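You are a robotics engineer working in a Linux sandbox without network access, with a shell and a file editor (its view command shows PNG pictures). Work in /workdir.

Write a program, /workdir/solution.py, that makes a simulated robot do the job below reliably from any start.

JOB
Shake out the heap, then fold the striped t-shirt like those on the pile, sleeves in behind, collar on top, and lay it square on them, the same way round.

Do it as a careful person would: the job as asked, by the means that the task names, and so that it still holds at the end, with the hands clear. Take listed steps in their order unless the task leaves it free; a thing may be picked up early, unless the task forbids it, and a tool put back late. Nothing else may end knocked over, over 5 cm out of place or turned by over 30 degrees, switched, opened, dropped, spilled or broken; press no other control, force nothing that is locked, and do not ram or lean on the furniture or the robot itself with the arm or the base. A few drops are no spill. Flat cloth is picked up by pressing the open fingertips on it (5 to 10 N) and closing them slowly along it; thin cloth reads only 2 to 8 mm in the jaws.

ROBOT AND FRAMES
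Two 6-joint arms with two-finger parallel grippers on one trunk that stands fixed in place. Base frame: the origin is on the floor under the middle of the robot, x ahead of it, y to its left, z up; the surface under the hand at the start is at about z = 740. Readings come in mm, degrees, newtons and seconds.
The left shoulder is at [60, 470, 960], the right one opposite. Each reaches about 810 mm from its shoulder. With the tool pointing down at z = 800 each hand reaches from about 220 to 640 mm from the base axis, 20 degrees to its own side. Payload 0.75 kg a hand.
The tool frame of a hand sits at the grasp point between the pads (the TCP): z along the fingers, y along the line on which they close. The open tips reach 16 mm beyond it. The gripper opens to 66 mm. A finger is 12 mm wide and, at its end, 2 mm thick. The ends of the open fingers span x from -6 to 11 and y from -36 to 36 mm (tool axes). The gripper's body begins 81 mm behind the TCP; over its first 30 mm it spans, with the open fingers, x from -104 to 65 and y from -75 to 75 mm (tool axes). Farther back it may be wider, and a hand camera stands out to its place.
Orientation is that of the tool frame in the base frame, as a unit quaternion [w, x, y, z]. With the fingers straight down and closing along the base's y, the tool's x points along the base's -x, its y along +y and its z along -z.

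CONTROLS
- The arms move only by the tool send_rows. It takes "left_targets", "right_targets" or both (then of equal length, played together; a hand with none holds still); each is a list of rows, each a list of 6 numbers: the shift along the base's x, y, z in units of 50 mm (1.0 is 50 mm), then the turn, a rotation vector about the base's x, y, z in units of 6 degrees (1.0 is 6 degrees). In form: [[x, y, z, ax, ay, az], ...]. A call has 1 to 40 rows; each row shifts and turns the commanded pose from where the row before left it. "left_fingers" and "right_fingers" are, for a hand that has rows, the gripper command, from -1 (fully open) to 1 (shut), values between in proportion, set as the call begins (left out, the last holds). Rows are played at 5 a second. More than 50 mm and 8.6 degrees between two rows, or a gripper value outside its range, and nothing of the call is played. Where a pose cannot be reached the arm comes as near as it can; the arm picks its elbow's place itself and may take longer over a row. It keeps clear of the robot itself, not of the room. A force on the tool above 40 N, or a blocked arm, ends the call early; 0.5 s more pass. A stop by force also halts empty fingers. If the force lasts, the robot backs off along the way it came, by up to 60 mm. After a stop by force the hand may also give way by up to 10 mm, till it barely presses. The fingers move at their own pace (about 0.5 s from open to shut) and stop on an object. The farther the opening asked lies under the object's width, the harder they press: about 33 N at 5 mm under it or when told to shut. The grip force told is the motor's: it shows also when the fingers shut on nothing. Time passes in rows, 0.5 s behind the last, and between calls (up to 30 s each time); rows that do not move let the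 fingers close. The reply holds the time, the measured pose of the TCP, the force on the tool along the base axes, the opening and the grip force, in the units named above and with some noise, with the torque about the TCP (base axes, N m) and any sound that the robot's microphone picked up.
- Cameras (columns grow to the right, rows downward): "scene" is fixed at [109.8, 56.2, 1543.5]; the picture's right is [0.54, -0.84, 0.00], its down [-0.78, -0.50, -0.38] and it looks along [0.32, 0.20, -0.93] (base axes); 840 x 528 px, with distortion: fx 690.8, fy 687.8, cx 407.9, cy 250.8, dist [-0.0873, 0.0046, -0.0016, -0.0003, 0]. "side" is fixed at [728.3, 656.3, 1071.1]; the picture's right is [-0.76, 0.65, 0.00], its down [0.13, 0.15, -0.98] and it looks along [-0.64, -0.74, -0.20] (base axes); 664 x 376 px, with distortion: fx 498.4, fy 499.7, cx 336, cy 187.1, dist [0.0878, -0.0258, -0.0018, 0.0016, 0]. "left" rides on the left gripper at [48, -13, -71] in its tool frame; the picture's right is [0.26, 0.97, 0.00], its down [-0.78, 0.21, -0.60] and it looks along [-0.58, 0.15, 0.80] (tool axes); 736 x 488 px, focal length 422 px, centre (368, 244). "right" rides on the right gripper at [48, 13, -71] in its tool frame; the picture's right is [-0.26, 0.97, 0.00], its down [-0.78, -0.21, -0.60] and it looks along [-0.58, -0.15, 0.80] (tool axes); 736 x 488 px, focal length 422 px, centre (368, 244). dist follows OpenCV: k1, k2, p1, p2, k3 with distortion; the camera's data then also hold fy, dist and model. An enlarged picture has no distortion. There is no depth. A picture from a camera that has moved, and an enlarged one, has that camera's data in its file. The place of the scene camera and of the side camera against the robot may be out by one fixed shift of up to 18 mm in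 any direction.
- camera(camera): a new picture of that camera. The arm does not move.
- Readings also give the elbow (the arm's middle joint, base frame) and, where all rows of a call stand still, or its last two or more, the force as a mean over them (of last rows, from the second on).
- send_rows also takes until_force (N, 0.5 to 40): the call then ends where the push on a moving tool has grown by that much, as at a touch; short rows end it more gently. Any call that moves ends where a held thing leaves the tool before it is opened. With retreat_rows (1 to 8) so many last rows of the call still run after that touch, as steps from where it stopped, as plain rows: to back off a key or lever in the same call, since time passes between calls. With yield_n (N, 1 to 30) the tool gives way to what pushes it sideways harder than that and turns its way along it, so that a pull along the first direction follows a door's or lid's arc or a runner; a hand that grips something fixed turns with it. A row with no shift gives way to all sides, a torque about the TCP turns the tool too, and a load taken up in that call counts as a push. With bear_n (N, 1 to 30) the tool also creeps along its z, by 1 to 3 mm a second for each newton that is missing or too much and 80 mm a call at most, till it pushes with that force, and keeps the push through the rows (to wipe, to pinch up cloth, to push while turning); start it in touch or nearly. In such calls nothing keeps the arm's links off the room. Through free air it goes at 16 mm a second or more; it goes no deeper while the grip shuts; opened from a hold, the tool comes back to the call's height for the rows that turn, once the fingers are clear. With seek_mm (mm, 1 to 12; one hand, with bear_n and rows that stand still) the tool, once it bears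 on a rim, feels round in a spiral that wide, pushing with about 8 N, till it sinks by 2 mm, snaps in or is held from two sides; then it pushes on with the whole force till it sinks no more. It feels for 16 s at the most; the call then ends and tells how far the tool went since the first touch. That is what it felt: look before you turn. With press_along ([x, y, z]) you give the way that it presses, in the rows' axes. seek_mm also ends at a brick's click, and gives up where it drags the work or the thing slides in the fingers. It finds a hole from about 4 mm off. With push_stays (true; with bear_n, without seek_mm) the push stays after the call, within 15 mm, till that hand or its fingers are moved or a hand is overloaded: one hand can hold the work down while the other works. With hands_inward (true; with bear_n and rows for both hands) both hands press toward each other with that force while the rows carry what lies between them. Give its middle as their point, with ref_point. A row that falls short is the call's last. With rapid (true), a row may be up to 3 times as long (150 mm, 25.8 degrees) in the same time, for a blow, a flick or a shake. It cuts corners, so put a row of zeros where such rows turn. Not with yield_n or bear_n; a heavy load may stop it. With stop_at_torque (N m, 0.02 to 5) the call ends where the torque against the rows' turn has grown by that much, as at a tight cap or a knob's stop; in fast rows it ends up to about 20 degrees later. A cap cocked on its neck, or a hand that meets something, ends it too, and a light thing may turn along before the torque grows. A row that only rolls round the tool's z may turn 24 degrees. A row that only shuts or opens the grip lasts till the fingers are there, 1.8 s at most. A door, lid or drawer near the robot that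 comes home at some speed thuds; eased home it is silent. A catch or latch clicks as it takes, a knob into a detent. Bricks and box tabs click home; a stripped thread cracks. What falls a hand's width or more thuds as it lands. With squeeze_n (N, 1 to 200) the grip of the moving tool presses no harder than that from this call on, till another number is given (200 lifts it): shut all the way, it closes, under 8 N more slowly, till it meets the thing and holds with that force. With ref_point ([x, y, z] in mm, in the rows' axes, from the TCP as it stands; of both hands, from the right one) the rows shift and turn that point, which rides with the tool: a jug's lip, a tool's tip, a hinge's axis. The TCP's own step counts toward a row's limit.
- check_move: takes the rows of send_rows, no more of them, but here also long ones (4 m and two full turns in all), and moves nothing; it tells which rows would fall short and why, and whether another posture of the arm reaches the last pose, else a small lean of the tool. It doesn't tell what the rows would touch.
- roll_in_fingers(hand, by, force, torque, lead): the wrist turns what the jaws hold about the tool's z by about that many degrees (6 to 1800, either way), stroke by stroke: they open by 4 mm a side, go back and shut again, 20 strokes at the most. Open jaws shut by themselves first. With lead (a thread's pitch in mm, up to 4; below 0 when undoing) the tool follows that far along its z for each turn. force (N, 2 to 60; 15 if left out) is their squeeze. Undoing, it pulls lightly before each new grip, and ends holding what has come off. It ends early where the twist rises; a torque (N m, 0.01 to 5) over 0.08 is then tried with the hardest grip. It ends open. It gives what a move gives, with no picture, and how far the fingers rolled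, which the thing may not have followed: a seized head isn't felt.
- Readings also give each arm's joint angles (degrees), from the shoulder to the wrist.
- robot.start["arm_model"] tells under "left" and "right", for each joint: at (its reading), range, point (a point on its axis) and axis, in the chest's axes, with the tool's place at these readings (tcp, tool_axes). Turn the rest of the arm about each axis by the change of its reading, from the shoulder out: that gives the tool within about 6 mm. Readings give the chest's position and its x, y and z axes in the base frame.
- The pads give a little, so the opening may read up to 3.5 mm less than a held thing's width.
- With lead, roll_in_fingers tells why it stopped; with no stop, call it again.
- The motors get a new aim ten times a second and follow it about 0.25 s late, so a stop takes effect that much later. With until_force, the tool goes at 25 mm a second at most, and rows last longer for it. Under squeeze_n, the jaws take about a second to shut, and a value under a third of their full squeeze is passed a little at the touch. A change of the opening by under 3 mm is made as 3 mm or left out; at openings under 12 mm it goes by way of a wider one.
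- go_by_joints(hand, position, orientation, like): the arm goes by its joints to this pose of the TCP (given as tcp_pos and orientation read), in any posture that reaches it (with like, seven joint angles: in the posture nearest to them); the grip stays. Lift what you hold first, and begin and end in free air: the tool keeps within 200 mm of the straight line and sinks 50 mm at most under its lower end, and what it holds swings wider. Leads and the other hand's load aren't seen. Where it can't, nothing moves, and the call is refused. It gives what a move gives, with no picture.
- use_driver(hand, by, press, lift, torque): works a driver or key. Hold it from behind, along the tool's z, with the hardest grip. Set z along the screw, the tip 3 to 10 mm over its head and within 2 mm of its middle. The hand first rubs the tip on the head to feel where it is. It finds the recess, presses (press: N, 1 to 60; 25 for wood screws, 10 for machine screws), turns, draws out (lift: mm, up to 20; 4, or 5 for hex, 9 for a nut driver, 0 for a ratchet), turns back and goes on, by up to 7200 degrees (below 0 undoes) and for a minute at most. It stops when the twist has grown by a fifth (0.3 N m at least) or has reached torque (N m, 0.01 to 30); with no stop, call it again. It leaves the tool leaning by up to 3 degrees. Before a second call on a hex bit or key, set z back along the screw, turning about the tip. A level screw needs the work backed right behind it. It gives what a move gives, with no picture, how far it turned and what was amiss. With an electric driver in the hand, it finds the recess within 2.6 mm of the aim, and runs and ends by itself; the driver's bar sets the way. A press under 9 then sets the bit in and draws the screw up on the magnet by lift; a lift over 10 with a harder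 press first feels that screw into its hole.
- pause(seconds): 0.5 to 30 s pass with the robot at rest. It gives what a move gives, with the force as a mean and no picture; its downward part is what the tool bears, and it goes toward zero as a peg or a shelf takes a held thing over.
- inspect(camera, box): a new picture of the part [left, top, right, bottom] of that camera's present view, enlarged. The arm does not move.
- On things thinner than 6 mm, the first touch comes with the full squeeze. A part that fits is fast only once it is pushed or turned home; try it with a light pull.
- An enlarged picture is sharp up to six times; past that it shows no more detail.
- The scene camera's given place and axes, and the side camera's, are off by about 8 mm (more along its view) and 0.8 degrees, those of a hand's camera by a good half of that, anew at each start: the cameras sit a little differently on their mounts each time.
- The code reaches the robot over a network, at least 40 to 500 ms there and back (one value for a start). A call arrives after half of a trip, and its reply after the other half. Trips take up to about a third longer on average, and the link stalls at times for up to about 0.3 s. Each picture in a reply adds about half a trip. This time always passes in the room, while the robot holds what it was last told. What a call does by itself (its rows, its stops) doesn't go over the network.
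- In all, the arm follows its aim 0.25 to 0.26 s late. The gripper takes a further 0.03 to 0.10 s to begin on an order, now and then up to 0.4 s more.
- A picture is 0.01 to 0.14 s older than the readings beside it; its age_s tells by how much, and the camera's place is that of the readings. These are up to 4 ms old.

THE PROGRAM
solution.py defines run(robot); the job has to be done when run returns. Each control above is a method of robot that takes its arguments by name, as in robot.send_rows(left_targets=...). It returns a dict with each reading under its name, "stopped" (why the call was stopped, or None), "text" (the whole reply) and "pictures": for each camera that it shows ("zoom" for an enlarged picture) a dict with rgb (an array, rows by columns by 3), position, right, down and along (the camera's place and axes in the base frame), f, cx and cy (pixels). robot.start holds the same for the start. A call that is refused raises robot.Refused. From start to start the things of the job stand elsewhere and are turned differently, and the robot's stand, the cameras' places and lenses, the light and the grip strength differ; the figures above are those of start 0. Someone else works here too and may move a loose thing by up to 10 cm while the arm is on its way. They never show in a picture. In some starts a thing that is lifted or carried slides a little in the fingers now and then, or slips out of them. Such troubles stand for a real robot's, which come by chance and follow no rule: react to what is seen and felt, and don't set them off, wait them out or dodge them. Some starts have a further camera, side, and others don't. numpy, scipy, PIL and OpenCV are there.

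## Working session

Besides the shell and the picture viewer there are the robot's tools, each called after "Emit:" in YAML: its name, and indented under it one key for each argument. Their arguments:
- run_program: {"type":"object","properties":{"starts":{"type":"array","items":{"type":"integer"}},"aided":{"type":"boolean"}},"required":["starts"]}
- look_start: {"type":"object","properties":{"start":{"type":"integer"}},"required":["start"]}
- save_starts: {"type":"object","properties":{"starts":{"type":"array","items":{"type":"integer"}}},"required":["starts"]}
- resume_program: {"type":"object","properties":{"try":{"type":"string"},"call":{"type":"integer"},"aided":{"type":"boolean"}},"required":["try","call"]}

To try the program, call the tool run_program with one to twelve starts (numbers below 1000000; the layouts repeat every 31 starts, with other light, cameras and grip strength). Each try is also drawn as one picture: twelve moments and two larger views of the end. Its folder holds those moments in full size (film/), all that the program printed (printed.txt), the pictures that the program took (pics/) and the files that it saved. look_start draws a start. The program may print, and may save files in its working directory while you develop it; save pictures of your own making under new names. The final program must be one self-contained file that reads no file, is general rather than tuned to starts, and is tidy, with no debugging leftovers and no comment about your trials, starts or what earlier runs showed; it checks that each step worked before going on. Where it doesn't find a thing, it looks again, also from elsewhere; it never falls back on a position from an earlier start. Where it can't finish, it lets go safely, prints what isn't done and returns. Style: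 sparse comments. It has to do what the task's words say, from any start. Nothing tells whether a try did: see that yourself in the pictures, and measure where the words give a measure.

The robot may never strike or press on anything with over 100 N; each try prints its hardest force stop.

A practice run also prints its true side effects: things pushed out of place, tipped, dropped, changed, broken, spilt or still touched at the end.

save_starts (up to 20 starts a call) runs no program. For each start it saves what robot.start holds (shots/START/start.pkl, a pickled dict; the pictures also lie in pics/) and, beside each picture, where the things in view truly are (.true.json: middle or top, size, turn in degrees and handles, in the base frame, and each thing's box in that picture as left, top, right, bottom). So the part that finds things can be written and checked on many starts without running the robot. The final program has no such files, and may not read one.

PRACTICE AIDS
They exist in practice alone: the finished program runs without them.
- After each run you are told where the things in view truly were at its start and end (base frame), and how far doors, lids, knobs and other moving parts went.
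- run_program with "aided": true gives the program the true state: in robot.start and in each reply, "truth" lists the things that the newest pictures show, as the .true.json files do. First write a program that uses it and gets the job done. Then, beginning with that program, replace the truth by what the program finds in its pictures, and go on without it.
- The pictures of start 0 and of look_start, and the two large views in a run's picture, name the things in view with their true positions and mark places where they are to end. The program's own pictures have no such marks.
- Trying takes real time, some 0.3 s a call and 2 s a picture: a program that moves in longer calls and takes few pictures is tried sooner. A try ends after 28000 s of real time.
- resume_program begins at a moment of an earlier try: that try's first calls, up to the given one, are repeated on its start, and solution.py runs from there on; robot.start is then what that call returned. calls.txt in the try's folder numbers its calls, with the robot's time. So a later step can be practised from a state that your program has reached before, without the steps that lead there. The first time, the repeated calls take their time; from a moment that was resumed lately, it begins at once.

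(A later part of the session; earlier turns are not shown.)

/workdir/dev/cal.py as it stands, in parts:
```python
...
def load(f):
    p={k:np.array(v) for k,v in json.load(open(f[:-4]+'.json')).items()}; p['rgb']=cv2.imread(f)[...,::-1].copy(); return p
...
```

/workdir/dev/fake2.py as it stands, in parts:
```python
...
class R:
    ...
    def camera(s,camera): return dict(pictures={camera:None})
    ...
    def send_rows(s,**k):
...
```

```bash
cd /workdir; cat dev/e10.py; cat dev/show2.py; ls dev; ls runs | tail -30
```

```text
def side_pose(frame, hand, ahead, half, up, lean, opening, yaw=0.0):
    """Pose whose lower fingertip is at (ahead, half, up)."""
    k = SIDE[hand]
    rot = leaned(tool(frame.angle - yaw * k), lean, frame.angle - (90 + yaw) * k) if yaw else leaned(tool(frame.angle), lean, frame.angle - 90 * k)
    return frame(ahead, half * k, up) - rot[:, 1] * k * (opening / 2 + 1), rot


def side_grasp(job, frame, halves, lean, g, depth):
    a = job.arms
    at = lambda out, up, o: {h: side_pose(frame, h, 0, halves[h] + out, up, lean, o) for h in HANDS}
    a.path([at(30, 130, g), at(22, 14, g), dict(at(22, -4, g), step=10), dict(at(-depth, -4, g), step=12)], opening=g); a.say('in')
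    for o in ([g - 14, g - 28] if lean > 25 else []):
        a.move(at(-depth - (g - o) * 0.25, -4, o), opening=o)
    a.fingers(HANDS, 0); a.say('grasped')


def snap(job, tag):
    view = job.look(TABLE + 12 if 'pile' not in tag else PILE_TOP + 15); job.arms.say(tag)
    try: job.picture('side')
    except job.robot.Refused: pass


def carry(job, target, lean, g, depth, release_lean):
    a = job.arms
    F, length, points = job.outline(225)
    l, r = edges(points, F, [-70, -60, -50]).mean(axis=0)
    F = Frame(F(-60, (l + r) / 2), F.angle); half = (l - r) / 2; log('  packet', F, 'len', length, 'half', half)
    side_grasp(job, F, {h: half for h in HANDS}, lean, g, depth)
    at = lambda frame, s, w, up, ln: {h: side_pose(frame, h, s, w, up, ln, 10) for h in HANDS}
    w = min(half, 92) - 17
    a.path([at(F, 0, w - 4, 35, lean), at(F, -40, w, 130, 55), at(F, -70, w, 290 if target.origin[2] > 800 else 215, 60)], step=30)
    a.move(at(target, -92, w, 205, 60), step=30); a.say('over')
    try: job.picture('side')
    except job.robot.Refused: pass
    a.path([at(target, -92, w, 165, 60), at(target, -10, w, 95, 60), at(target, 55, w + 2, 32, release_lean), at(target, 52, w + 2, 16, release_lean)], step=25); a.say('placed')
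    a.fingers(HANDS, 34)
    a.path([dict(at(target, 52, w + 45, 22, release_lean), step=15), at(target, 52, w + 70, 130, release_lean)])


def peel(job, h, far, end, kind):
    a = job.arms
    shirt, length, points = job.outline(); a.say('strip')
    l, r = edges(points, shirt, [-240, -222, -204]).mean(axis=0)
    F = Frame(shirt(-222, (l + r) / 2), shirt.angle); x0 = F.origin[0]
    if kind == 'top':
        job.pinch({"left": (F(0, 54), (F.angle + 90, -5)), "right": (F(0, -54), (F.angle - 90, -28))}, F(), opening=44)
        at = lambda x, up, lean=28: pair(F, x - x0, 56, up, -80, lean, 80)
    else:
        half = (l - r) / 2
        side_grasp(job, F, {k: half for k in HANDS}, 45, 50, 14)
        at = lambda x, up, lean=0: {k: side_pose(F, k, x - x0, half - 19, up, 55, 10) for k in HANDS}
    a.path([at(x0 + 45, h * 0.7, 14), at(far, h)], step=30); a.say('far')
    try: job.picture('side')
    except job.robot.Refused: pass
    a.path([at(far - 150, h), at(end + 70, h * 0.8), at(end, 20)], step=30); a.say('peeled')
    if kind == 'top': job.release(HANDS, 26)
    else:
        a.fingers(HANDS, 30)
        a.path([{k: side_pose(F, k, end - x0, half + out, up, 55, 10) for k in HANDS} for out, up in ((30, 22), (50, 130))], step=20)


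def run(robot):
    job = Job(robot)
    t = truth(robot.start, 'striped'); lay = int(np.linalg.norm(HEAPS - t['centre'][:2], axis=1).argmin()) if t else 0
    cross, g1, g2 = BY.get(lay, BY[2]); log('variant', cross, g1, g2)
    try:
        job.attempt(job.shake_out); job.attempt(job.spread)
        for hand in HANDS: job.attempt(job.fold_side, hand)
        peel(job, *cross); snap(job, 'crossed')
        carry(job, Frame((400, 0), 0), *g1, 50); snap(job, 'moved')
        carry(job, Frame((420, 0), 0), *g2, 50); snap(job, 'again')
    except Exception:
        import traceback; log(traceback.format_exc()); print('EXC', traceback.format_exc().split('\n')[-2])
A, B, C = (20, 50, 4), (35, 56, 12), (48, 62, 20)
BY = {2: ((85, 640, 275, 'top'), A, B), 5: ((85, 640, 275, 'top'), B, C), 6: ((85, 640, 275, 'top'), C, A),
      8: ((110, 630, 275, 'top'), A, C), 9: ((110, 630, 275, 'top'), B, A), 10: ((110, 630, 275, 'top'), C, B),
      13: ((145, 610, 295, 'top'), B, B), 17: ((145, 610, 295, 'top'), C, C), 20: ((85, 640, 295, 'side'), B, C),
      21: ((85, 640, 295, 'side'), C, B), 22: ((120, 630, 295, 'side'), A, A), 28: ((120, 630, 295, 'side'), C, C)}
HEAPS = np.array([[434, 156], [457, -31], [472, 54], [446, -142], [432, 158], [445, -12], [483, -6], [498, -81], [454, 79], [412, 65], [376, 78], [429, 143], [440, -25], [441, 90], [441, 166], [468, 139], [444, 115], [416, -12], [482, 136], [460, 116], [371, 9], [421, -4], [437, 51], [480, 105], [503, -156], [442, -118], [454, 227], [453, 12], [456, -15], [475, -154], [431, 184]])
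"""show2.py run starts tags: scene picture nearest before each log tag, rectified and shift-corrected via calls order."""
import sys,glob,json,cv2,numpy as np,os,re
run,starts,tags=sys.argv[1],sys.argv[2].split(','),sys.argv[3].split(','); per=int(sys.argv[4]) if len(sys.argv)>4 else 1; SC=float(os.environ.get('SC',0.42))
def proj(p,X):
    d=X-p['position']; x=d@p['right']/(d@p['along']); y=d@p['down']/(d@p['along'])
    k=p.get('dist',np.zeros(5)); r2=x*x+y*y; f=1+k[0]*r2+k[1]*r2*r2
    return np.stack([(x*f+2*k[2]*x*y+k[3]*(r2+2*x*x))*p['f']+p['cx'],(y*f+k[2]*(r2+2*y*y)+2*k[3]*x*y)*p.get('fy',p['f'])+p['cy']],-1)
WIN={'heap':(260,-260,745),'first':(260,-260,745),'second':(230,-230,745),'half':(230,-230,745),'strip':(140,-140,750),'crossed':(150,-150,755),'moved':(150,-150,755),'again':(150,-150,755),'far':(150,-150,755),'over':(150,-150,755),'placed':(370,60,830),'bundle':(370,60,830),'end':(620,260,830)}
rows=[]
for s in starts:
    d=f'runs/{run}_start{s}'; calls=[l.split() for l in open(d+'/calls.txt') if re.match(r'\s*\d+ ',l)]; T=dict(zip([f for f in sorted(glob.glob(d+'/pics/*.png')) if '/000_' not in f],[float(c[1]) for c in calls if c[3]=='camera']))
    L=open(d+'/log.txt').read().split('\n'); ims=[]
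    for tag in tags:
        tag,_,cam=tag.partition(':'); cam=cam or 'scene'; y0,y1,z=WIN[tag]; h=int(520*SC); w=int((y0-y1)*SC); x0,x1=690,170
        if z>800: w=int(h*(y0-y1)/350); x0,x1=530,180
        if z==755: w=int(h*300/370); x0,x1=580,210
        if cam!='scene': w=h
        ts=[float(re.search(r't=([\d.]+)',l).group(1)) for l in L if l.startswith(tag+' ')]
        fs=[f for f in sorted(glob.glob(d+f'/pics/*_{cam}.png')) if ts and 0<=T.get(f,-9)-ts[-1]+.01<3]
        if not fs: ims.append(np.zeros((h,w,3),'u1')); continue
        f=fs[0]; im=cv2.imread(f); p={k:np.array(v) for k,v in json.load(open(f[:-4]+'.json')).items()}
        if cam=='scene':
            X,Y=np.meshgrid(np.linspace(x0,x1,h),np.linspace(y0,y1,w),indexing='ij'); uv=proj(p,np.stack([X,Y,X*0+z],-1)).astype('f4'); im=cv2.remap(im,uv[...,0],uv[...,1],cv2.INTER_AREA)
        else:
            hsv=cv2.cvtColor(im,cv2.COLOR_BGR2HSV); m=cv2.erode(((hsv[...,0]>85)&(hsv[...,0]<115)&(hsv[...,1]>60)&(hsv[...,2]>50)).astype('u1'),np.ones((3,3)))
            y,x=np.nonzero(m); im=cv2.resize(cv2.getRectSubPix(im,(260,260),(float(np.median(x)),float(np.median(y))) if len(x) else (300,200)),(w,h),interpolation=cv2.INTER_AREA)
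        im=np.clip(im*(215/max(1,np.percentile(im,97))),0,255).astype('u1')
        if not ims: cv2.putText(im,s,(2,14),0,0.5,(0,0,0),3);cv2.putText(im,s,(2,14),0,0.5,(255,255,255),1)
        ims.append(im)
    rows.append(np.pad(np.hstack(ims),((0,2),(0,4),(0,0))))
while len(rows)%per: rows.append(rows[0]*0)
cv2.imwrite('view/m.jpg',np.vstack([np.hstack(rows[i:i+per]) for i in range(0,len(rows),per)]),[cv2.IMWRITE_JPEG_QUALITY,88])
base.py
cal.py
cal2.py
core.py
cov.py
e10.py
e2.py
e3.py
e4.py
e5.py
e6.py
e7.py
e8.py
e9.py
fake.py
fake2.py
heap.py
lay.py
mk.sh
mont.py
plate.py
prim.py
prim2.py
sheet.py
show.py
show2.py
st.py
task.py
task_017.py
tiperr.py
v3.py
v4.py
v5.py
v6.py
v7.py
var.py
vis0.py
vis1.py
vis2.py
vision.py
017_start73
017_start75
017_start82
017_start83
017_start88
017_start90
018_start100
018_start104
018_start107
018_start108
018_start112
018_start115
018_start116
018_start120
018_start122
018_start94
018_start96
018_start97
019_start10
019_start13
019_start17
019_start2
019_start20
019_start21
019_start22
019_start28
019_start5
019_start6
019_start8
019_start9
```

View /workdir/start0/pics/000_scene.png

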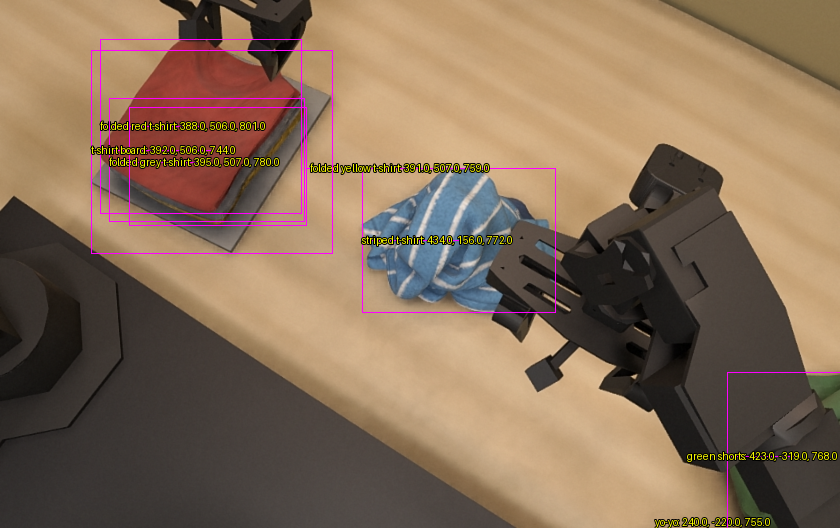

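View /workdir/start0/pics/000_side.png

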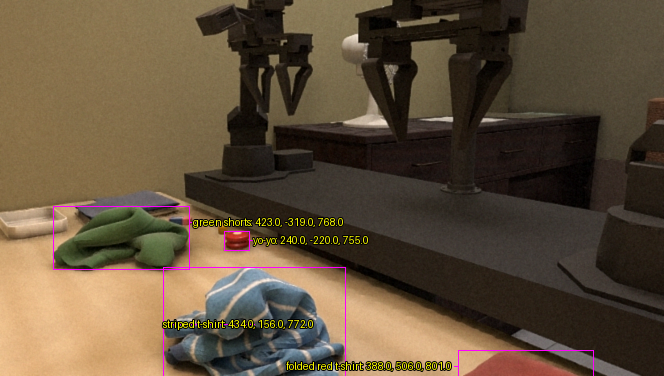

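```bash
cd /workdir; ls runs | sed 's/_start/ /' | awk '{a[$1]=a[$1]" "$2} END{for(k in a) print k, a[k]}' | sort; cat dev/e4.py | head -80; SC=0.6 python3 dev/show2.py 019 2,5,6,8,9,10,13,17,20,21,22,27,28 second,strip 4 2>&1 | tail -1; SC=0.6 python3 dev/show2.py 019 2,5,6,8,9,10,13,17,20,21,22,28 second,strip 3
```

```text
003  0
004  21
005  17 20 21 5
006  10 17 20 21 27 28 5 9
007  1 10 20 21 27 9
008  10 13 17 20 21 22 27 28 5 6 8 9
009  15 21 27 28 6
010  10 13 2 20 21 22 27 28 5 6 8 9
011  10 13 2 20 21 22 27 28 5 6 8 9
012  10 13 2 20 21 22 27 28 5 6 8 9
013  21 22 28 5 6
014  10 13 2 20 21 22 27 28 5 6 8 9
015  36 37 48 51 52 58 59 63 74 87
016  10 13 2 20 21 22 27 28 5 6 8 9
017  62 65 66 67 69 70 73 75 82 83 88 90
018  100 104 107 108 112 115 116 120 122 94 96 97
019  10 13 17 2 20 21 22 28 5 6 8 9

def pair(x, w, z, yl, yr, lean=0, ll=None, y0=0):
    ll = -45 if ll is None else ll
    while lean < 72 and margin('left', [x, y0 + w, z], tool(yl, lean, ll)) < 12:
        lean += 2
    return {'left': (np.array([x, y0 + w, z], float), tool(yl, lean, ll)), 'right': (np.array([x, y0 - w, z], float), tool(yr, lean, -ll))}


def shake(b, make, z, depth, times=2):
    top = make(z); low = {h: (p - UP * depth, R) for h, (p, R) in top.items()}
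    b.path([low, low, top, top] * times, step=150, turn=24, rapid=True); b.say('shaken')


def aim(h, tip, yaw, lean=(0, 0), need=8, most=36):
    """Pose at this yaw whose lean vector is nearest to the wanted one and that reaches the point."""
    best = None
    for lx in range(-most, most + 1, 3):
        for ly in range(-most, most + 1, 3):
            a = np.hypot(lx, ly)
            cost = np.hypot(lx - lean[0], ly - lean[1])
            if a > most or (best and cost > best[0]): continue
            R = tool(yaw, a, heading([lx, ly]))
            cost += 20 * max(0, need - margin(h, tip, R))
            if best is None or cost < best[0]: best = (cost, R)
    return best[1]


class Fr:
    def __init__(s, b):
        t = shirt(b.last)
        H0, H1 = flat(t['own_corners'][0]), flat(t['own_corners'][1])
        s.o = (H0 + H1) / 2; s.v = unit(H0 - H1); s.u = np.cross(s.v, UP)
        n = flat(t['neck'])
        if (n - s.o) @ s.u < 0: s.u = -s.u
        s.u = unit(n - s.o); s.v = np.cross(UP, s.u) * np.sign(s.u[0])
        s.L = np.linalg.norm(n - s.o); s.yaw = heading(s.v) - 90
        s.neck = n
        log('frame', s.o, s.u * 100, s.L)
    def __call__(s, a, v, z=0):
        return s.o + s.u * a + s.v * v + UP * z


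def thing(b, name):
    for t in b.last.get('truth') or []:
        if name in t['name']: return t


def sleeve_over(b, F, h, kind, a=300, v=176):
    k = SIDE[h]; y = F.yaw + (0 if kind == 'perp' else -90 * k)
    P = F(a, v * k)
    pinch(b, {h: (P, level(h, P, y, prefer=0 if kind == 'perp' else 20))}, opening=34)
    d = v - 94
    pts = [(v - 15, 45), (94, d + 15), (94 - d * 0.8, d * 0.9), (94 - d - 2, 50), (94 - d - 2, 22)]
    b.path([{h: (F(a, w * k, z), aim(h, F(a, w * k, z), y, (0, k * 25 * min(1, i / 3))))} for i, (w, z) in enumerate(pts)], step=30); b.say('sleeve')
    release(b, [h], 30)


def hem_over(b, F, h, opening=None, high=85):
    k = SIDE[h]
    if opening:
        P = F(16, (148 - opening / 2) * k)
        pinch(b, {h: (P, level(h, P, F.yaw - 10 * k))}, opening=opening)
    y = F.yaw - 10 * k
    pts = [(110, 45), (62, high), (45, 55), (50, 20)]
    b.path([{h: (F(20, w * k, z), aim(h, F(20, w * k, z), y, (25, 10 * k)))} for w, z in pts], step=30); b.say('hemflap')
    release(b, [h], 30, back={h: F.v * k * 0})


def both_over(b, F, h):
    k = SIDE[h]; o = HANDS[h == 'left']
    PH, PS = F(16, 130 * k), F(325, 168 * k)
    pinch(b, {h: (PH, level(h, PH, F.yaw - 10 * k)), o: (PS, level(o, PS, 75 * k, prefer=30, need=4))}, opening=34)
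    A = [(110, 45), (62, 85), (45, 55), (50, 20)]; B = [(145, 50), (80, 105), (25, 70), (18, 22)]
    b.path([{h: (F(20, w * k, z), aim(h, F(20, w * k, z), F.yaw - 10 * k, (25, 10 * k))), o: (F(325, w2 * k, z2), aim(o, F(325, w2 * k, z2), 75 * k, (0, 0)))} for (w, z), (w2, z2) in zip(A, B)], step=30); b.say('both')
    release(b, HANDS, 30)


def under(b, F, h, style):
    k = SIDE[h]; o = HANDS[h == 'left']
    a0, a1 = 22, F.L - 45
FileNotFoundError: [Errno 2] No such file or directory: 'runs/019_start27/calls.txt'
```

View /workdir/view/m.jpg

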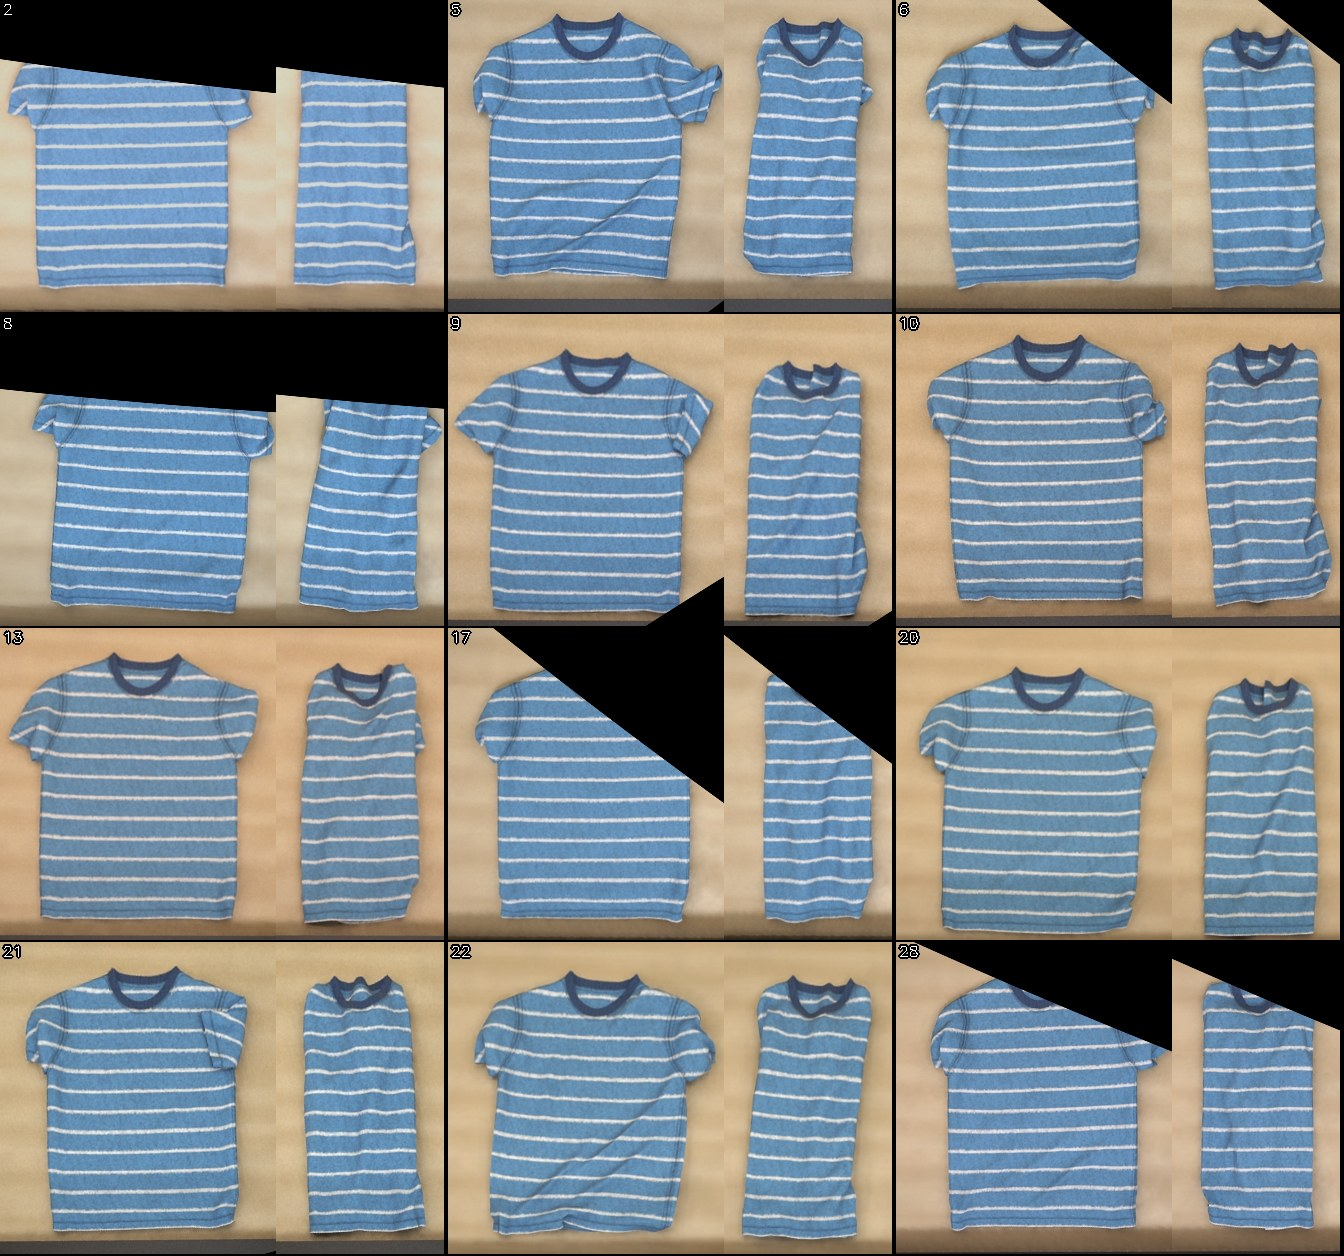

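```bash
cd /workdir; ls runs/017_start62; python3 - <<'E'
import json,glob
f=sorted(glob.glob('shots/0/pics/*scene*.true.json'))
print(f); 
for t in json.load(open(f[0])): print(t)
E
for s in 62 65 66 67 69 70 73 75 82 83 88 90; do echo $s; grep -A2 -E '^(bundle|strip) ' runs/017_start$s/log.txt | grep -E 'hem .*slv|BUNDLE'; done;  SC=0.55 python3 dev/show2.py 017 62,65,66,67,69,70,73,75,82,83,88,90 over:side,bundle,bundle:side 2
```

```text
calls.txt
film
film.png
log.txt
pics
printed.txt
solution.py
['shots/0/pics/000_scene.true.json']
time_s
things
62
    hem [193.  22. 742.] [237. -52. 742.] slv [538. -78. 741.] [499.  62. 745.] neck [613. -21. 752.] 0.48 770.0
    hem [434. 245. 823.] [472. 152. 817.] slv [398. 205. 826.] [365. 217. 823.] neck [447. 185. 835.] 0.26 856.0
65
66
    hem [234.  15. 751.] [210.   9. 753.] slv [485. -73. 748.] [526.  29. 741.] neck [616. -25. 742.] 0.46 781.0
    hem [424. 228. 817.] [388. 163. 813.] slv [376. 163. 841.] [365. 217. 828.] neck [439. 210. 822.] 0.26 861.0
67
    hem [212.  25. 742.] [213. -42. 742.] slv [518. -85. 747.] [540.  60. 741.] neck [624. -15. 742.] 0.48 777.0
    hem [434. 289. 823.] [451. 168. 812.] slv [379. 206. 838.] [389. 263. 830.] neck [441. 216. 827.] 0.24 868.0
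69
70
    hem [190.  35. 742.] [242. -24. 742.] slv [529. -94. 741.] [503.  25. 744.] neck [602. -32. 742.] 0.48 771.0
    hem [396. 221. 823.] [419. 135. 819.] slv [358. 192. 838.] [331. 212. 829.] neck [388. 205. 837.] 0.25 861.0
73
    hem [223. -12. 761.] [222. -45. 742.] slv [522. -34. 741.] [527.  78. 743.] neck [617.   5. 742.] 0.47 777.0
    hem [398. 235. 817.] [447. 123. 807.] slv [371. 196. 844.] [381. 240. 840.] neck [425. 199. 822.] 0.25 864.0
75
82
    hem [213.  21. 742.] [225. -34. 742.] slv [524. -60. 741.] [529.  33. 744.] neck [610. -29. 760.] 0.48 781.0
    hem [420. 228. 819.] [451. 128. 813.] slv [362. 197. 837.] [358. 223. 846.] neck [430. 200. 816.] 0.24 864.0
83
    hem [201.  33. 742.] [230. -50. 742.] slv [533. -47. 741.] [520.  21. 745.] neck [615. -12. 751.] 0.52 770.0
    hem [471. 301. 821.] [418. 207. 833.] slv [376. 227. 825.] [359. 219. 841.] neck [436. 241. 825.] 0.26 861.0
88
    hem [202.  31. 742.] [209. -23. 743.] slv [521. -47. 745.] [528.  89. 741.] neck [616.   4. 742.] 0.49 776.0
90
    hem [203.  18. 742.] [212. -44. 742.] slv [517. -49. 741.] [511.  39. 745.] neck [601. -18. 753.] 0.49 774.0
    hem [426. 284. 821.] [460. 178. 823.] slv [358. 215. 828.] [351. 239. 837.] neck [411. 196. 837.] 0.28 862.0
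```

View /workdir/view/m.jpg

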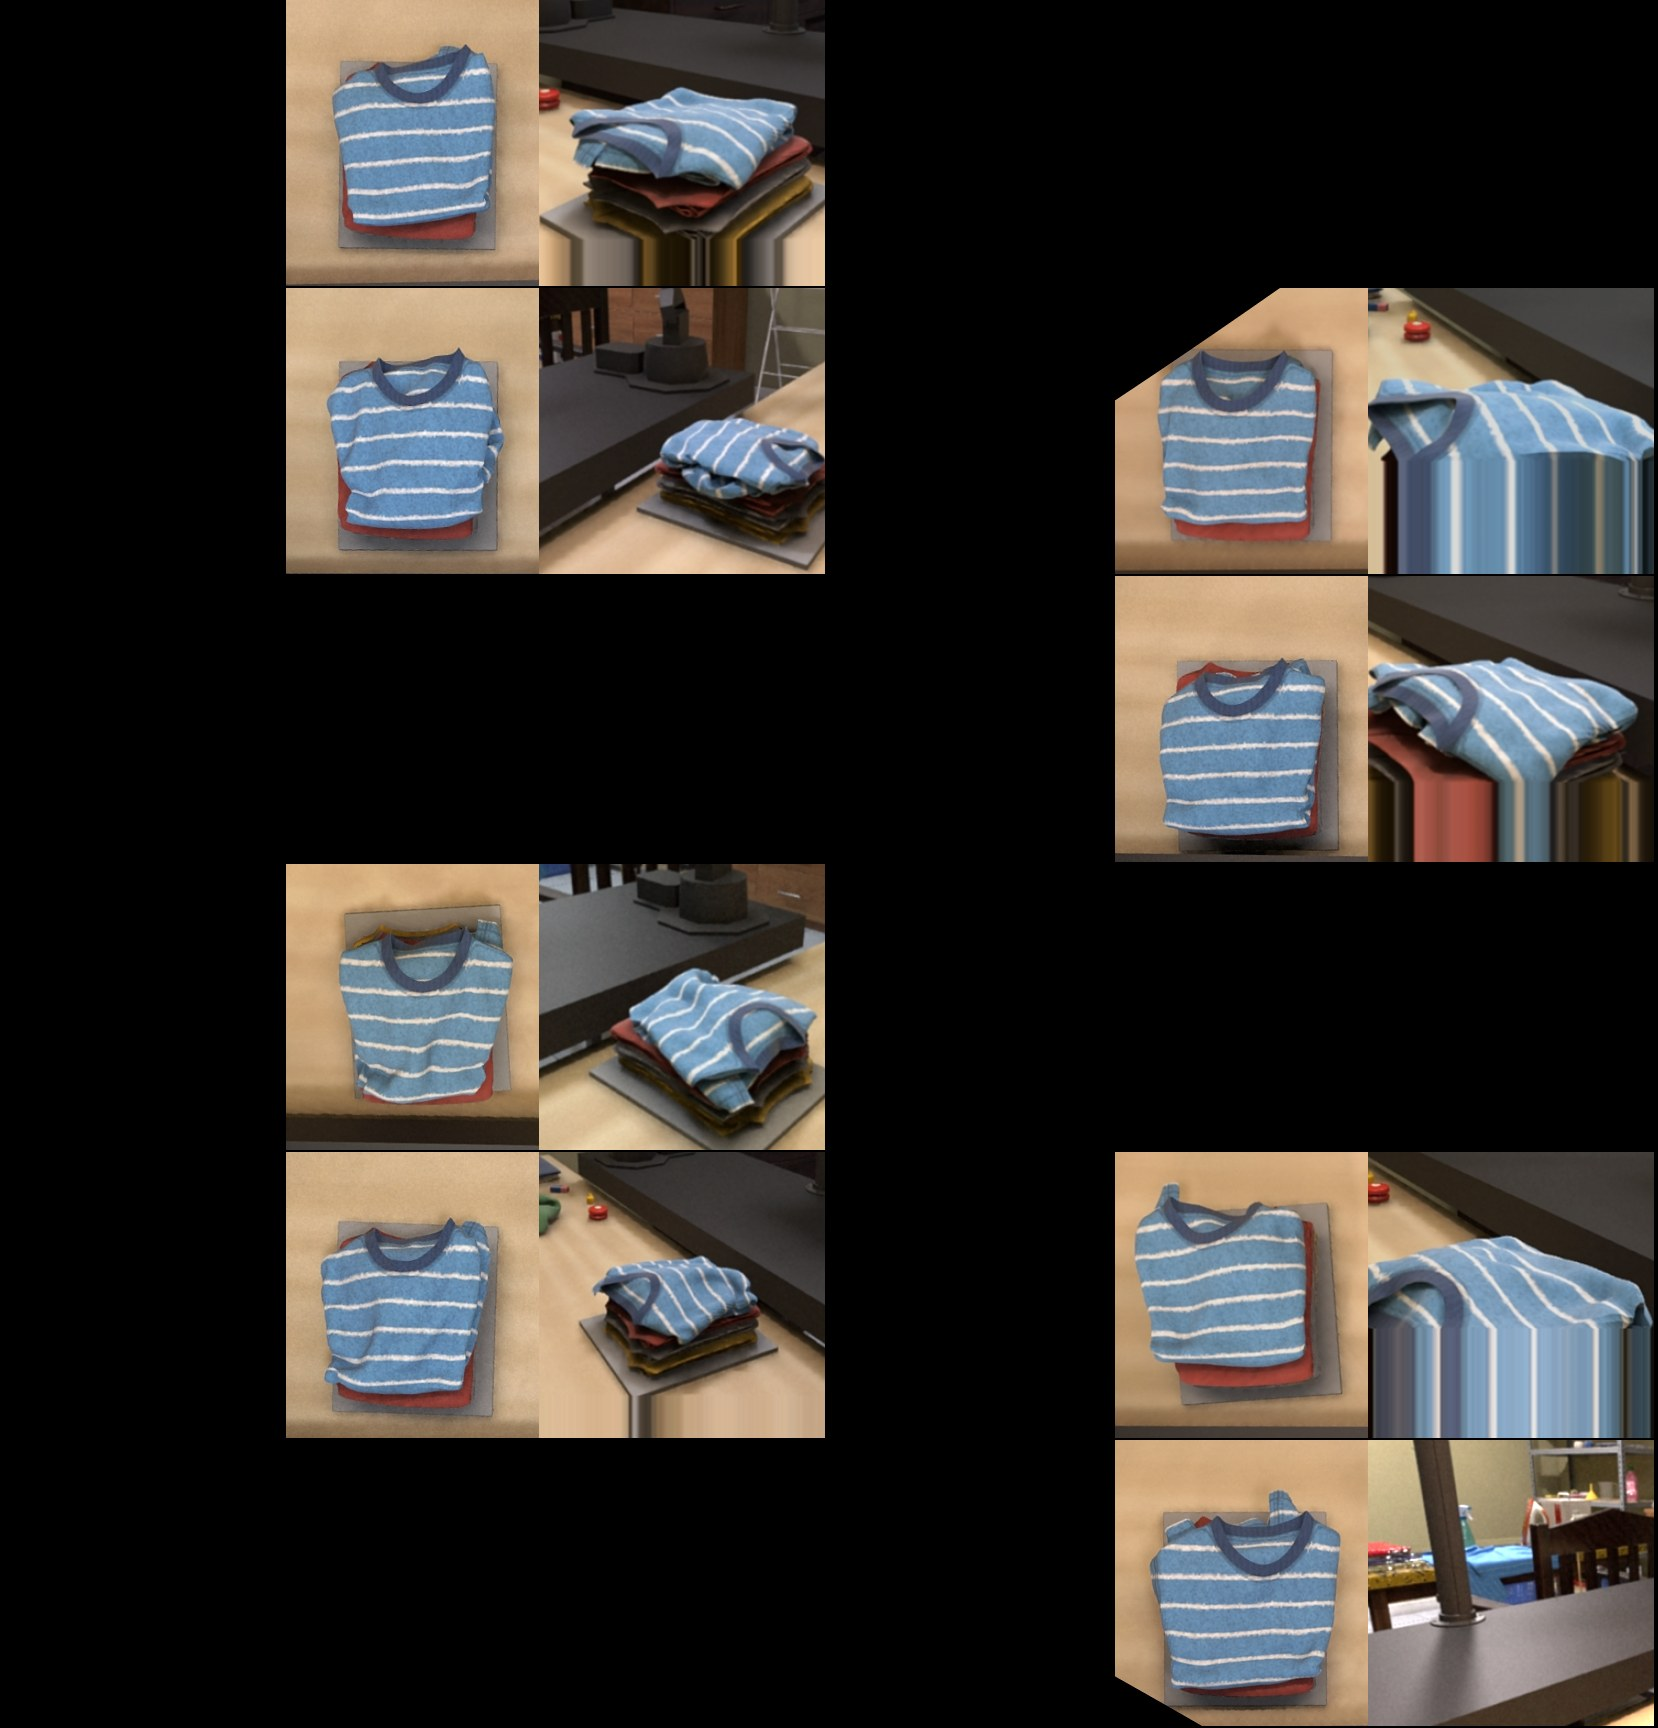

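```bash
cd /workdir; for s in 94 96 97 100 104 107 108 112 115 116 120 122; do echo $s $(grep -E '^variant' runs/018_start$s/log.txt) $(grep -E '^up ' runs/018_start$s/log.txt | grep -oE 'w[0-9.]+') $(grep BUNDLE runs/018_start$s/log.txt); done;  SC=0.5 python3 dev/show2.py 018 94,96,97,107,115,120,122 strip,over:side,bundle 2; cp view/m.jpg view/a.jpg; sed -n 80,140p dev/e4.py
```

```text
94 variant {'v0': 76, 'v1': 68, 'w': 54, 'opening': 58, 's': 232, 'touch': 100, 'end': -96} w3.6 w4.4 BUNDLE (320,220 @0.7) x -116.0 123.0 y -91.0 69.0 fill 0.83 [62. 63. 69. 66. 54.] [-68. -77. -83. -84. -86.]
96 variant {'v0': 76, 'v1': 78, 'w': 54, 'opening': 44, 's': 222, 'touch': 100, 'end': -96} w4.0 w4.7 BUNDLE (373,214 @-4.2) x -111.0 120.0 y -88.0 130.0 fill 0.83 [ 93. 114. 128. 129. 127.] [-76. -72. -81. -86. -85.]
97 variant {'v0': 85, 'v1': 78, 'w': 54, 'opening': 44, 's': 222, 'touch': 120, 'end': -96} w3.2 w2.0 BUNDLE (342,232 @-5.0) x -114.0 141.0 y -124.0 104.0 fill 0.78 [ 85. 91. 97. 101. 95.] [ -83. -98. -120. -122. -119.]
100 variant {'v0': 76, 'v1': 78, 'w': 54, 'opening': 44, 's': 222, 'touch': 100, 'end': -96} w4.6 w4.6 BUNDLE (356,195 @7.1) x -108.0 105.0 y -107.0 94.0 fill 0.80 [72. 79. 87. 93. 91.] [ -82. -92. -99. -101. -107.]
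104 variant {'v0': 85, 'v1': 78, 'w': 54, 'opening': 44, 's': 232, 'touch': 120, 'end': -96}
107 variant {'v0': 76, 'v1': 78, 'w': 54, 'opening': 58, 's': 222, 'touch': 120, 'end': -96} w7.5 w5.1 BUNDLE (333,189 @-0.3) x -121.0 96.0 y -102.0 106.0 fill 0.82 [ 81. 90. 106. 98. 86.] [ -87. -90. -94. -102. -84.]
108 variant {'v0': 76, 'v1': 68, 'w': 54, 'opening': 58, 's': 232, 'touch': 100, 'end': -96}
112 variant {'v0': 85, 'v1': 68, 'w': 54, 'opening': 58, 's': 232, 'touch': 120, 'end': -96}
115 variant {'v0': 76, 'v1': 68, 'w': 54, 'opening': 58, 's': 232, 'touch': 100, 'end': -96} w4.8 w3.8 BUNDLE (331,179 @4.5) x -101.0 128.0 y -105.0 90.0 fill 0.78 [78. 74. 81. 87. 90.] [-73. -69. -94. -89. -75.]
116 variant {'v0': 85, 'v1': 68, 'w': 54, 'opening': 44, 's': 222, 'touch': 120, 'end': -96}
120 variant {'v0': 85, 'v1': 68, 'w': 54, 'opening': 58, 's': 222, 'touch': 120, 'end': -96} w6.6 w4.2 BUNDLE (359,177 @-0.7) x -120.0 95.0 y -96.0 102.0 fill 0.75 [95. 93. 98. 96. 55.] [-63. -79. -92. -92. -81.]
122 variant {'v0': 85, 'v1': 68, 'w': 54, 'opening': 58, 's': 222, 'touch': 120, 'end': -96} w5.7 w3.4 BUNDLE (359,211 @-3.4) x -102.0 121.0 y -114.0 97.0 fill 0.77 [88. 82. 90. 93. 97.] [ -69. -82. -102. -107. -105.]
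    a0, a1 = 22, F.L - 45
    P = {h: F(a1, 94 * k), o: F(a0, 94 * k)}
    pinch(b, {g: (P[g], level(g, P[g], F.yaw, slack=10, need=4)) for g in HANDS}, opening=34)
    pts = [[(-60, 70), (-140, 135), (-120, 105), (-50, 42), (0, 14)], [(-60, 70), (-150, 135), (-175, 110), (-70, 30), (0, 12)]][style]
    b.path([{g: (P[g] + F.v * k * w + UP * z, aim(g, P[g] + F.v * k * w + UP * z, F.yaw, (0, -k * 25 * (i > 1)), most=60 if z > 80 else 36)) for g in HANDS} for i, (w, z) in enumerate(pts)], step=30); b.say('under')
    release(b, HANDS, 22)
    F.o = F.o + F.v * k * 8


def cross_hem(b, F):
    P = {h: F(22, 70 * SIDE[h]) for h in HANDS}
    pinch(b, {h: (P[h], level(h, P[h], F.yaw - 45 * SIDE[h], prefer=28)) for h in HANDS}, opening=36)
    pts = [(45, 55), (130, 150), (215, 185), (300, 130), (345, 60), (352, 26)]
    b.path([{h: (F(a, 72 * SIDE[h], z), aim(h, F(a, 72 * SIDE[h], z), F.yaw - 45 * SIDE[h], (18 - 3 * i, -22 * SIDE[h]))) for h in HANDS} for i, (a, z) in enumerate(pts)], step=35); b.say('crossed')
    release(b, HANDS, 28)
    return F(200, 0), -F.u


def cross_collar(b, F):
    a = F.L - 38
    P = {h: F(a, 70 * SIDE[h]) for h in HANDS}
    pinch(b, {h: (P[h], level(h, P[h], F.yaw - 80 * SIDE[h], prefer=20)) for h in HANDS}, opening=36)
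    x0 = P['left'][0]
    pts = [(5, 70), (25, 170), (60, 215), (150, 185), (225, 90), (245, 28)]
    b.path([{h: (F(a - d, 72 * SIDE[h], z), aim(h, F(a - d, 72 * SIDE[h], z), F.yaw - 80 * SIDE[h], (-8, -22 * SIDE[h]))) for h in HANDS} for d, z in pts], step=35); b.say('crossed')
    release(b, HANDS, 28)
    return None, F.u


def cross_under(b, F):
    a = F.L - 222
    P = {h: F(a, 70 * SIDE[h]) for h in HANDS}
    pinch(b, {h: (P[h], level(h, P[h], F.yaw - 90 * SIDE[h], prefer=20, slack=10)) for h in HANDS}, opening=36)
    pts = [(60, 80), (170, 200), (150, 160), (30, 50), (-30, 16)]
    b.path([{h: (F(a + d, 72 * SIDE[h], z), aim(h, F(a + d, 72 * SIDE[h], z), F.yaw - 90 * SIDE[h], (15, -22 * SIDE[h]))) for h in HANDS} for d, z in pts], step=35); b.say('crossed')
    release(b, HANDS, 24)


def blue(b, z=750):
    p = b.robot.camera(camera='scene')['pictures']['scene']
    X, Y = np.meshgrid(np.arange(170, 700, 2.), np.arange(-280, 300, 2.), indexing='ij')
    d = np.stack([X, Y, X * 0 + z], -1) - p['position']; x = d @ p['right'] / (d @ p['along']); y = d @ p['down'] / (d @ p['along'])
    k = p['dist']; r2 = x * x + y * y; f = 1 + k[0] * r2 + k[1] * r2 * r2
    im = cv2.remap(p['rgb'], (x * f * p['f'] + p['cx']).astype('f4'), (y * f * p['fy'] + p['cy']).astype('f4'), cv2.INTER_LINEAR).astype(float)
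    m = cv2.morphologyEx((im[..., 2] > im[..., 0] * 1.25 + 5).astype('u1'), cv2.MORPH_CLOSE, np.ones((7, 7)))
    m = cv2.morphologyEx(m, cv2.MORPH_OPEN, np.ones((5, 5))) > 0
    return np.stack([X[m], Y[m], X[m] * 0 + 741], 1)


def bundle(b, F):
    b.move(**two(400, 330, 1050, 0, 0))
    pts = blue(b); b.say('bundle')
    f = F.u * np.sign(F.u[0])
    a, v = pts @ f, pts @ F.v
    v0, v1 = np.percentile(v, [3, 97]); mid = abs(v - (v0 + v1) / 2) < 40
    a0, a1 = np.percentile(a[mid], [1, 99])
    log('bundle', a0, a1, v0, v1)
    return (lambda s, w: f * s + F.v * w + UP * 741), a0, a1, v0, v1


def hang_move(b, P, yaw, sgn, over, pile):
```

View /workdir/view/a.jpg

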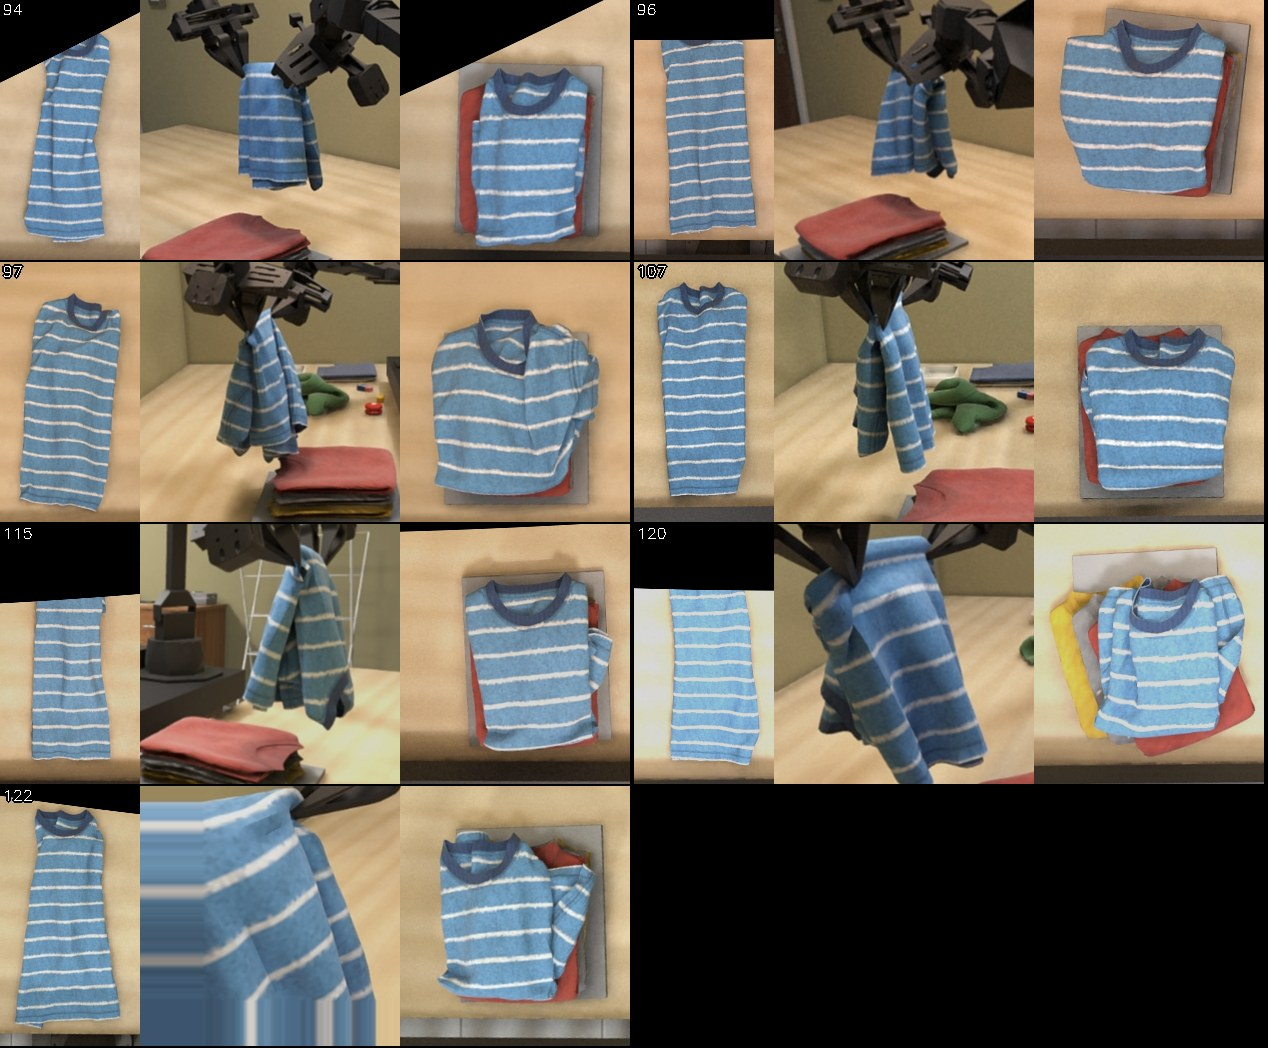

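```bash
cd /workdir; for s in 2 5 6 8 9 10 13 17 20 21 22 28; do echo $s $(grep -E '^(first|second|half|strip|crossed) ' runs/019_start$s/log.txt | awk '{print $1,$2,$3}') $(grep -c TROUBLE runs/019_start$s/log.txt); done; grep -E '^(press|shut|under|in|grasped) ' runs/019_start20/log.txt | cut -c1-200; grep -E '^(first|second|strip|bundle) ' runs/004_start21/log.txt runs/013_start21/log.txt| cut -c1-80; sed -n 1,70p runs/019_start20/calls.txt
```

```text
2 first t=27.2 real=214 first t=28.2 real=217 second t=54.2 real=375 half t=76.8 real=560 half t=99.4 real=726 strip t=100.5 real=729 crossed t=123.5 real=944 0
5 first t=30.3 real=221 first t=31.3 real=223 second t=61.8 real=432 half t=84.9 real=613 half t=106.9 real=783 strip t=107.9 real=786 crossed t=127.7 real=950 0
6 first t=30.9 real=208 first t=31.9 real=211 second t=61.9 real=403 half t=84.3 real=587 half t=106.3 real=732 strip t=107.4 real=735 crossed t=126.3 real=885 0
8 first t=41.1 real=336 first t=42.6 real=338 second t=75.4 real=603 half t=99.5 real=741 half t=123.0 real=915 strip t=124.4 real=919 crossed t=149.2 real=1074 0
9 first t=34.7 real=229 first t=36.5 real=232 second t=71.7 real=495 half t=92.1 real=622 half t=111.7 real=729 strip t=113.5 real=733 crossed t=143.8 real=1011 0
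10 first t=26.4 real=192 first t=27.2 real=194 second t=56.3 real=382 half t=74.3 real=494 half t=95.9 real=657 strip t=96.8 real=660 crossed t=119.8 real=877 0
13 first t=33.0 real=270 first t=35.0 real=273 second t=71.0 real=521 half t=95.9 real=673 half t=120.4 real=829 strip t=122.4 real=833 crossed t=153.2 real=1028 0
17 first t=30.3 real=204 first t=31.3 real=206 second t=61.5 real=388 half t=84.6 real=573 half t=106.6 real=725 strip t=107.6 real=728 crossed t=130.5 real=906 0
20 first t=31.1 real=231 first t=32.3 real=234 second t=59.7 real=398 half t=84.1 real=604 half t=106.5 real=754 strip t=107.6 real=757 0
21 first t=27.6 real=198 first t=28.8 real=201 second t=56.1 real=359 half t=78.9 real=551 half t=96.6 real=657 strip t=97.9 real=661 0
22 first t=32.4 real=236 first t=33.8 real=239 second t=66.5 real=488 half t=90.2 real=666 half t=113.3 real=817 strip t=114.7 real=821 0
28 first t=31.8 real=217 first t=33.0 real=220 second t=62.4 real=400 half t=85.7 real=582 half t=108.0 real=732 strip t=109.2 real=736 crossed t=132.5 real=883 0
press t=9.8 real=23 l:[331.  90. 746.] e[-1. -1. 13.] F[-3.  6. 17.] w40.1 r:[402. -89. 745.] e[-1.  1. 12.] F[-4. -2. 11.] w39.7
shut t=15.4 real=89 l:[331.  88. 746.] e[-0. -3. 13.] F[-4.  1. 15.] w4.4 r:[405. -88. 745.] e[ 1.  2. 12.] F[-2. -2. 11.] w2.9
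press t=38.3 real=245 l:[258. 123. 742.] e[-2.  4.  9.] F[-6.  9. 15.] w39.3 r:[ 275. -143.  742.] e[-2. -1.  9.] F[-7. -9. 11.] w39.5
shut t=40.6 real=262 l:[260. 120. 742.] e[-0.  1.  9.] F[-6.  8. 13.] w2.9 r:[ 276. -140.  742.] e[-1.  2.  9.] F[-3. -2.  9.] w3.6
press t=66.1 real=415 l:[606.  75. 749.] e[ 4.  1. 16.] F[-14.  11.  15.] w33.8 r:[264.  79. 741.] e[ 2. -1.  8.] F[-2. -4.  9.] w32.7
shut t=71.7 real=495 l:[606.  72. 750.] e[ 4. -2. 17.] F[-12.   9.  13.] w4.8 r:[264.  80. 740.] e[ 2. -1.  7.] F[ 0. -3.  9.] w4.6
under t=76.1 real=558 l:[598.  67. 756.] e[-4.  1. -2.] F[-0.  0.  3.] w4.4 r:[263.  71. 761.] e[ 1. -1.  3.] F[2. 5. 4.] w4.0
press t=89.4 real=615 l:[261. -90. 742.] e[1. 2. 9.] F[  6. -17.  12.] w34.4 r:[602. -94. 745.] e[ 2.  0. 12.] F[-9. -9. 11.] w34.0
shut t=95.0 real=673 l:[261. -91. 742.] e[1. 1. 9.] F[ 2. -3. 11.] w4.6 r:[603. -92. 745.] e[ 3.  1. 12.] F[-5. -4. 10.] w2.1
under t=99.5 real=723 l:[261. -79. 761.] e[1. 5. 3.] F[ 1. -0.  4.] w4.2 r:[598. -83. 757.] e[-2.  3. -1.] F[5. 5. 2.] w2.1
1 2.8 s send_rows
2 3.0 s camera
3 7.3 s send_rows
4 7.5 s camera
5 7.7 s camera
6 9.8 s send_rows
7 15.4 s send_rows
8 18.6 s send_rows
9 21.7 s send_rows
10 25.6 s send_rows
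11 26.8 s send_rows
12 28.1 s send_rows
13 31.1 s send_rows
14 31.3 s camera
15 32.3 s send_rows
16 32.4 s camera
17 36.0 s send_rows
18 36.2 s camera
19 36.5 s camera
20 38.3 s send_rows
21 40.6 s send_rows
22 44.5 s send_rows
23 46.4 s send_rows
24 48.1 s send_rows
25 49.3 s send_rows
26 54.4 s send_rows
27 55.4 s send_rows
28 56.6 s send_rows
29 59.7 s send_rows
30 59.8 s camera
31 66.1 s send_rows
32 71.7 s send_rows
33 76.1 s send_rows
34 79.0 s send_rows
35 80.2 s send_rows
36 84.1 s send_rows
37 84.2 s camera
38 89.4 s send_rows
39 95.0 s send_rows
40 99.5 s send_rows
41 101.4 s send_rows
42 102.6 s send_rows
43 106.5 s send_rows
44 106.6 s camera
45 107.6 s send_rows
46 107.8 s camera
47 113.1 s send_rowsgrep: runs/004_start21/log.txt: No such file or directory
```

```bash
cd /workdir; cat > solution.py <<'E'
import time
def run(robot):
    print(time.time(), robot.start['t'])
    for i in range(6): robot.camera(camera='scene')
    robot.send_rows(left_targets=[[0]*6]*40)
    print(time.time())
E
```

```text
(no output)
```

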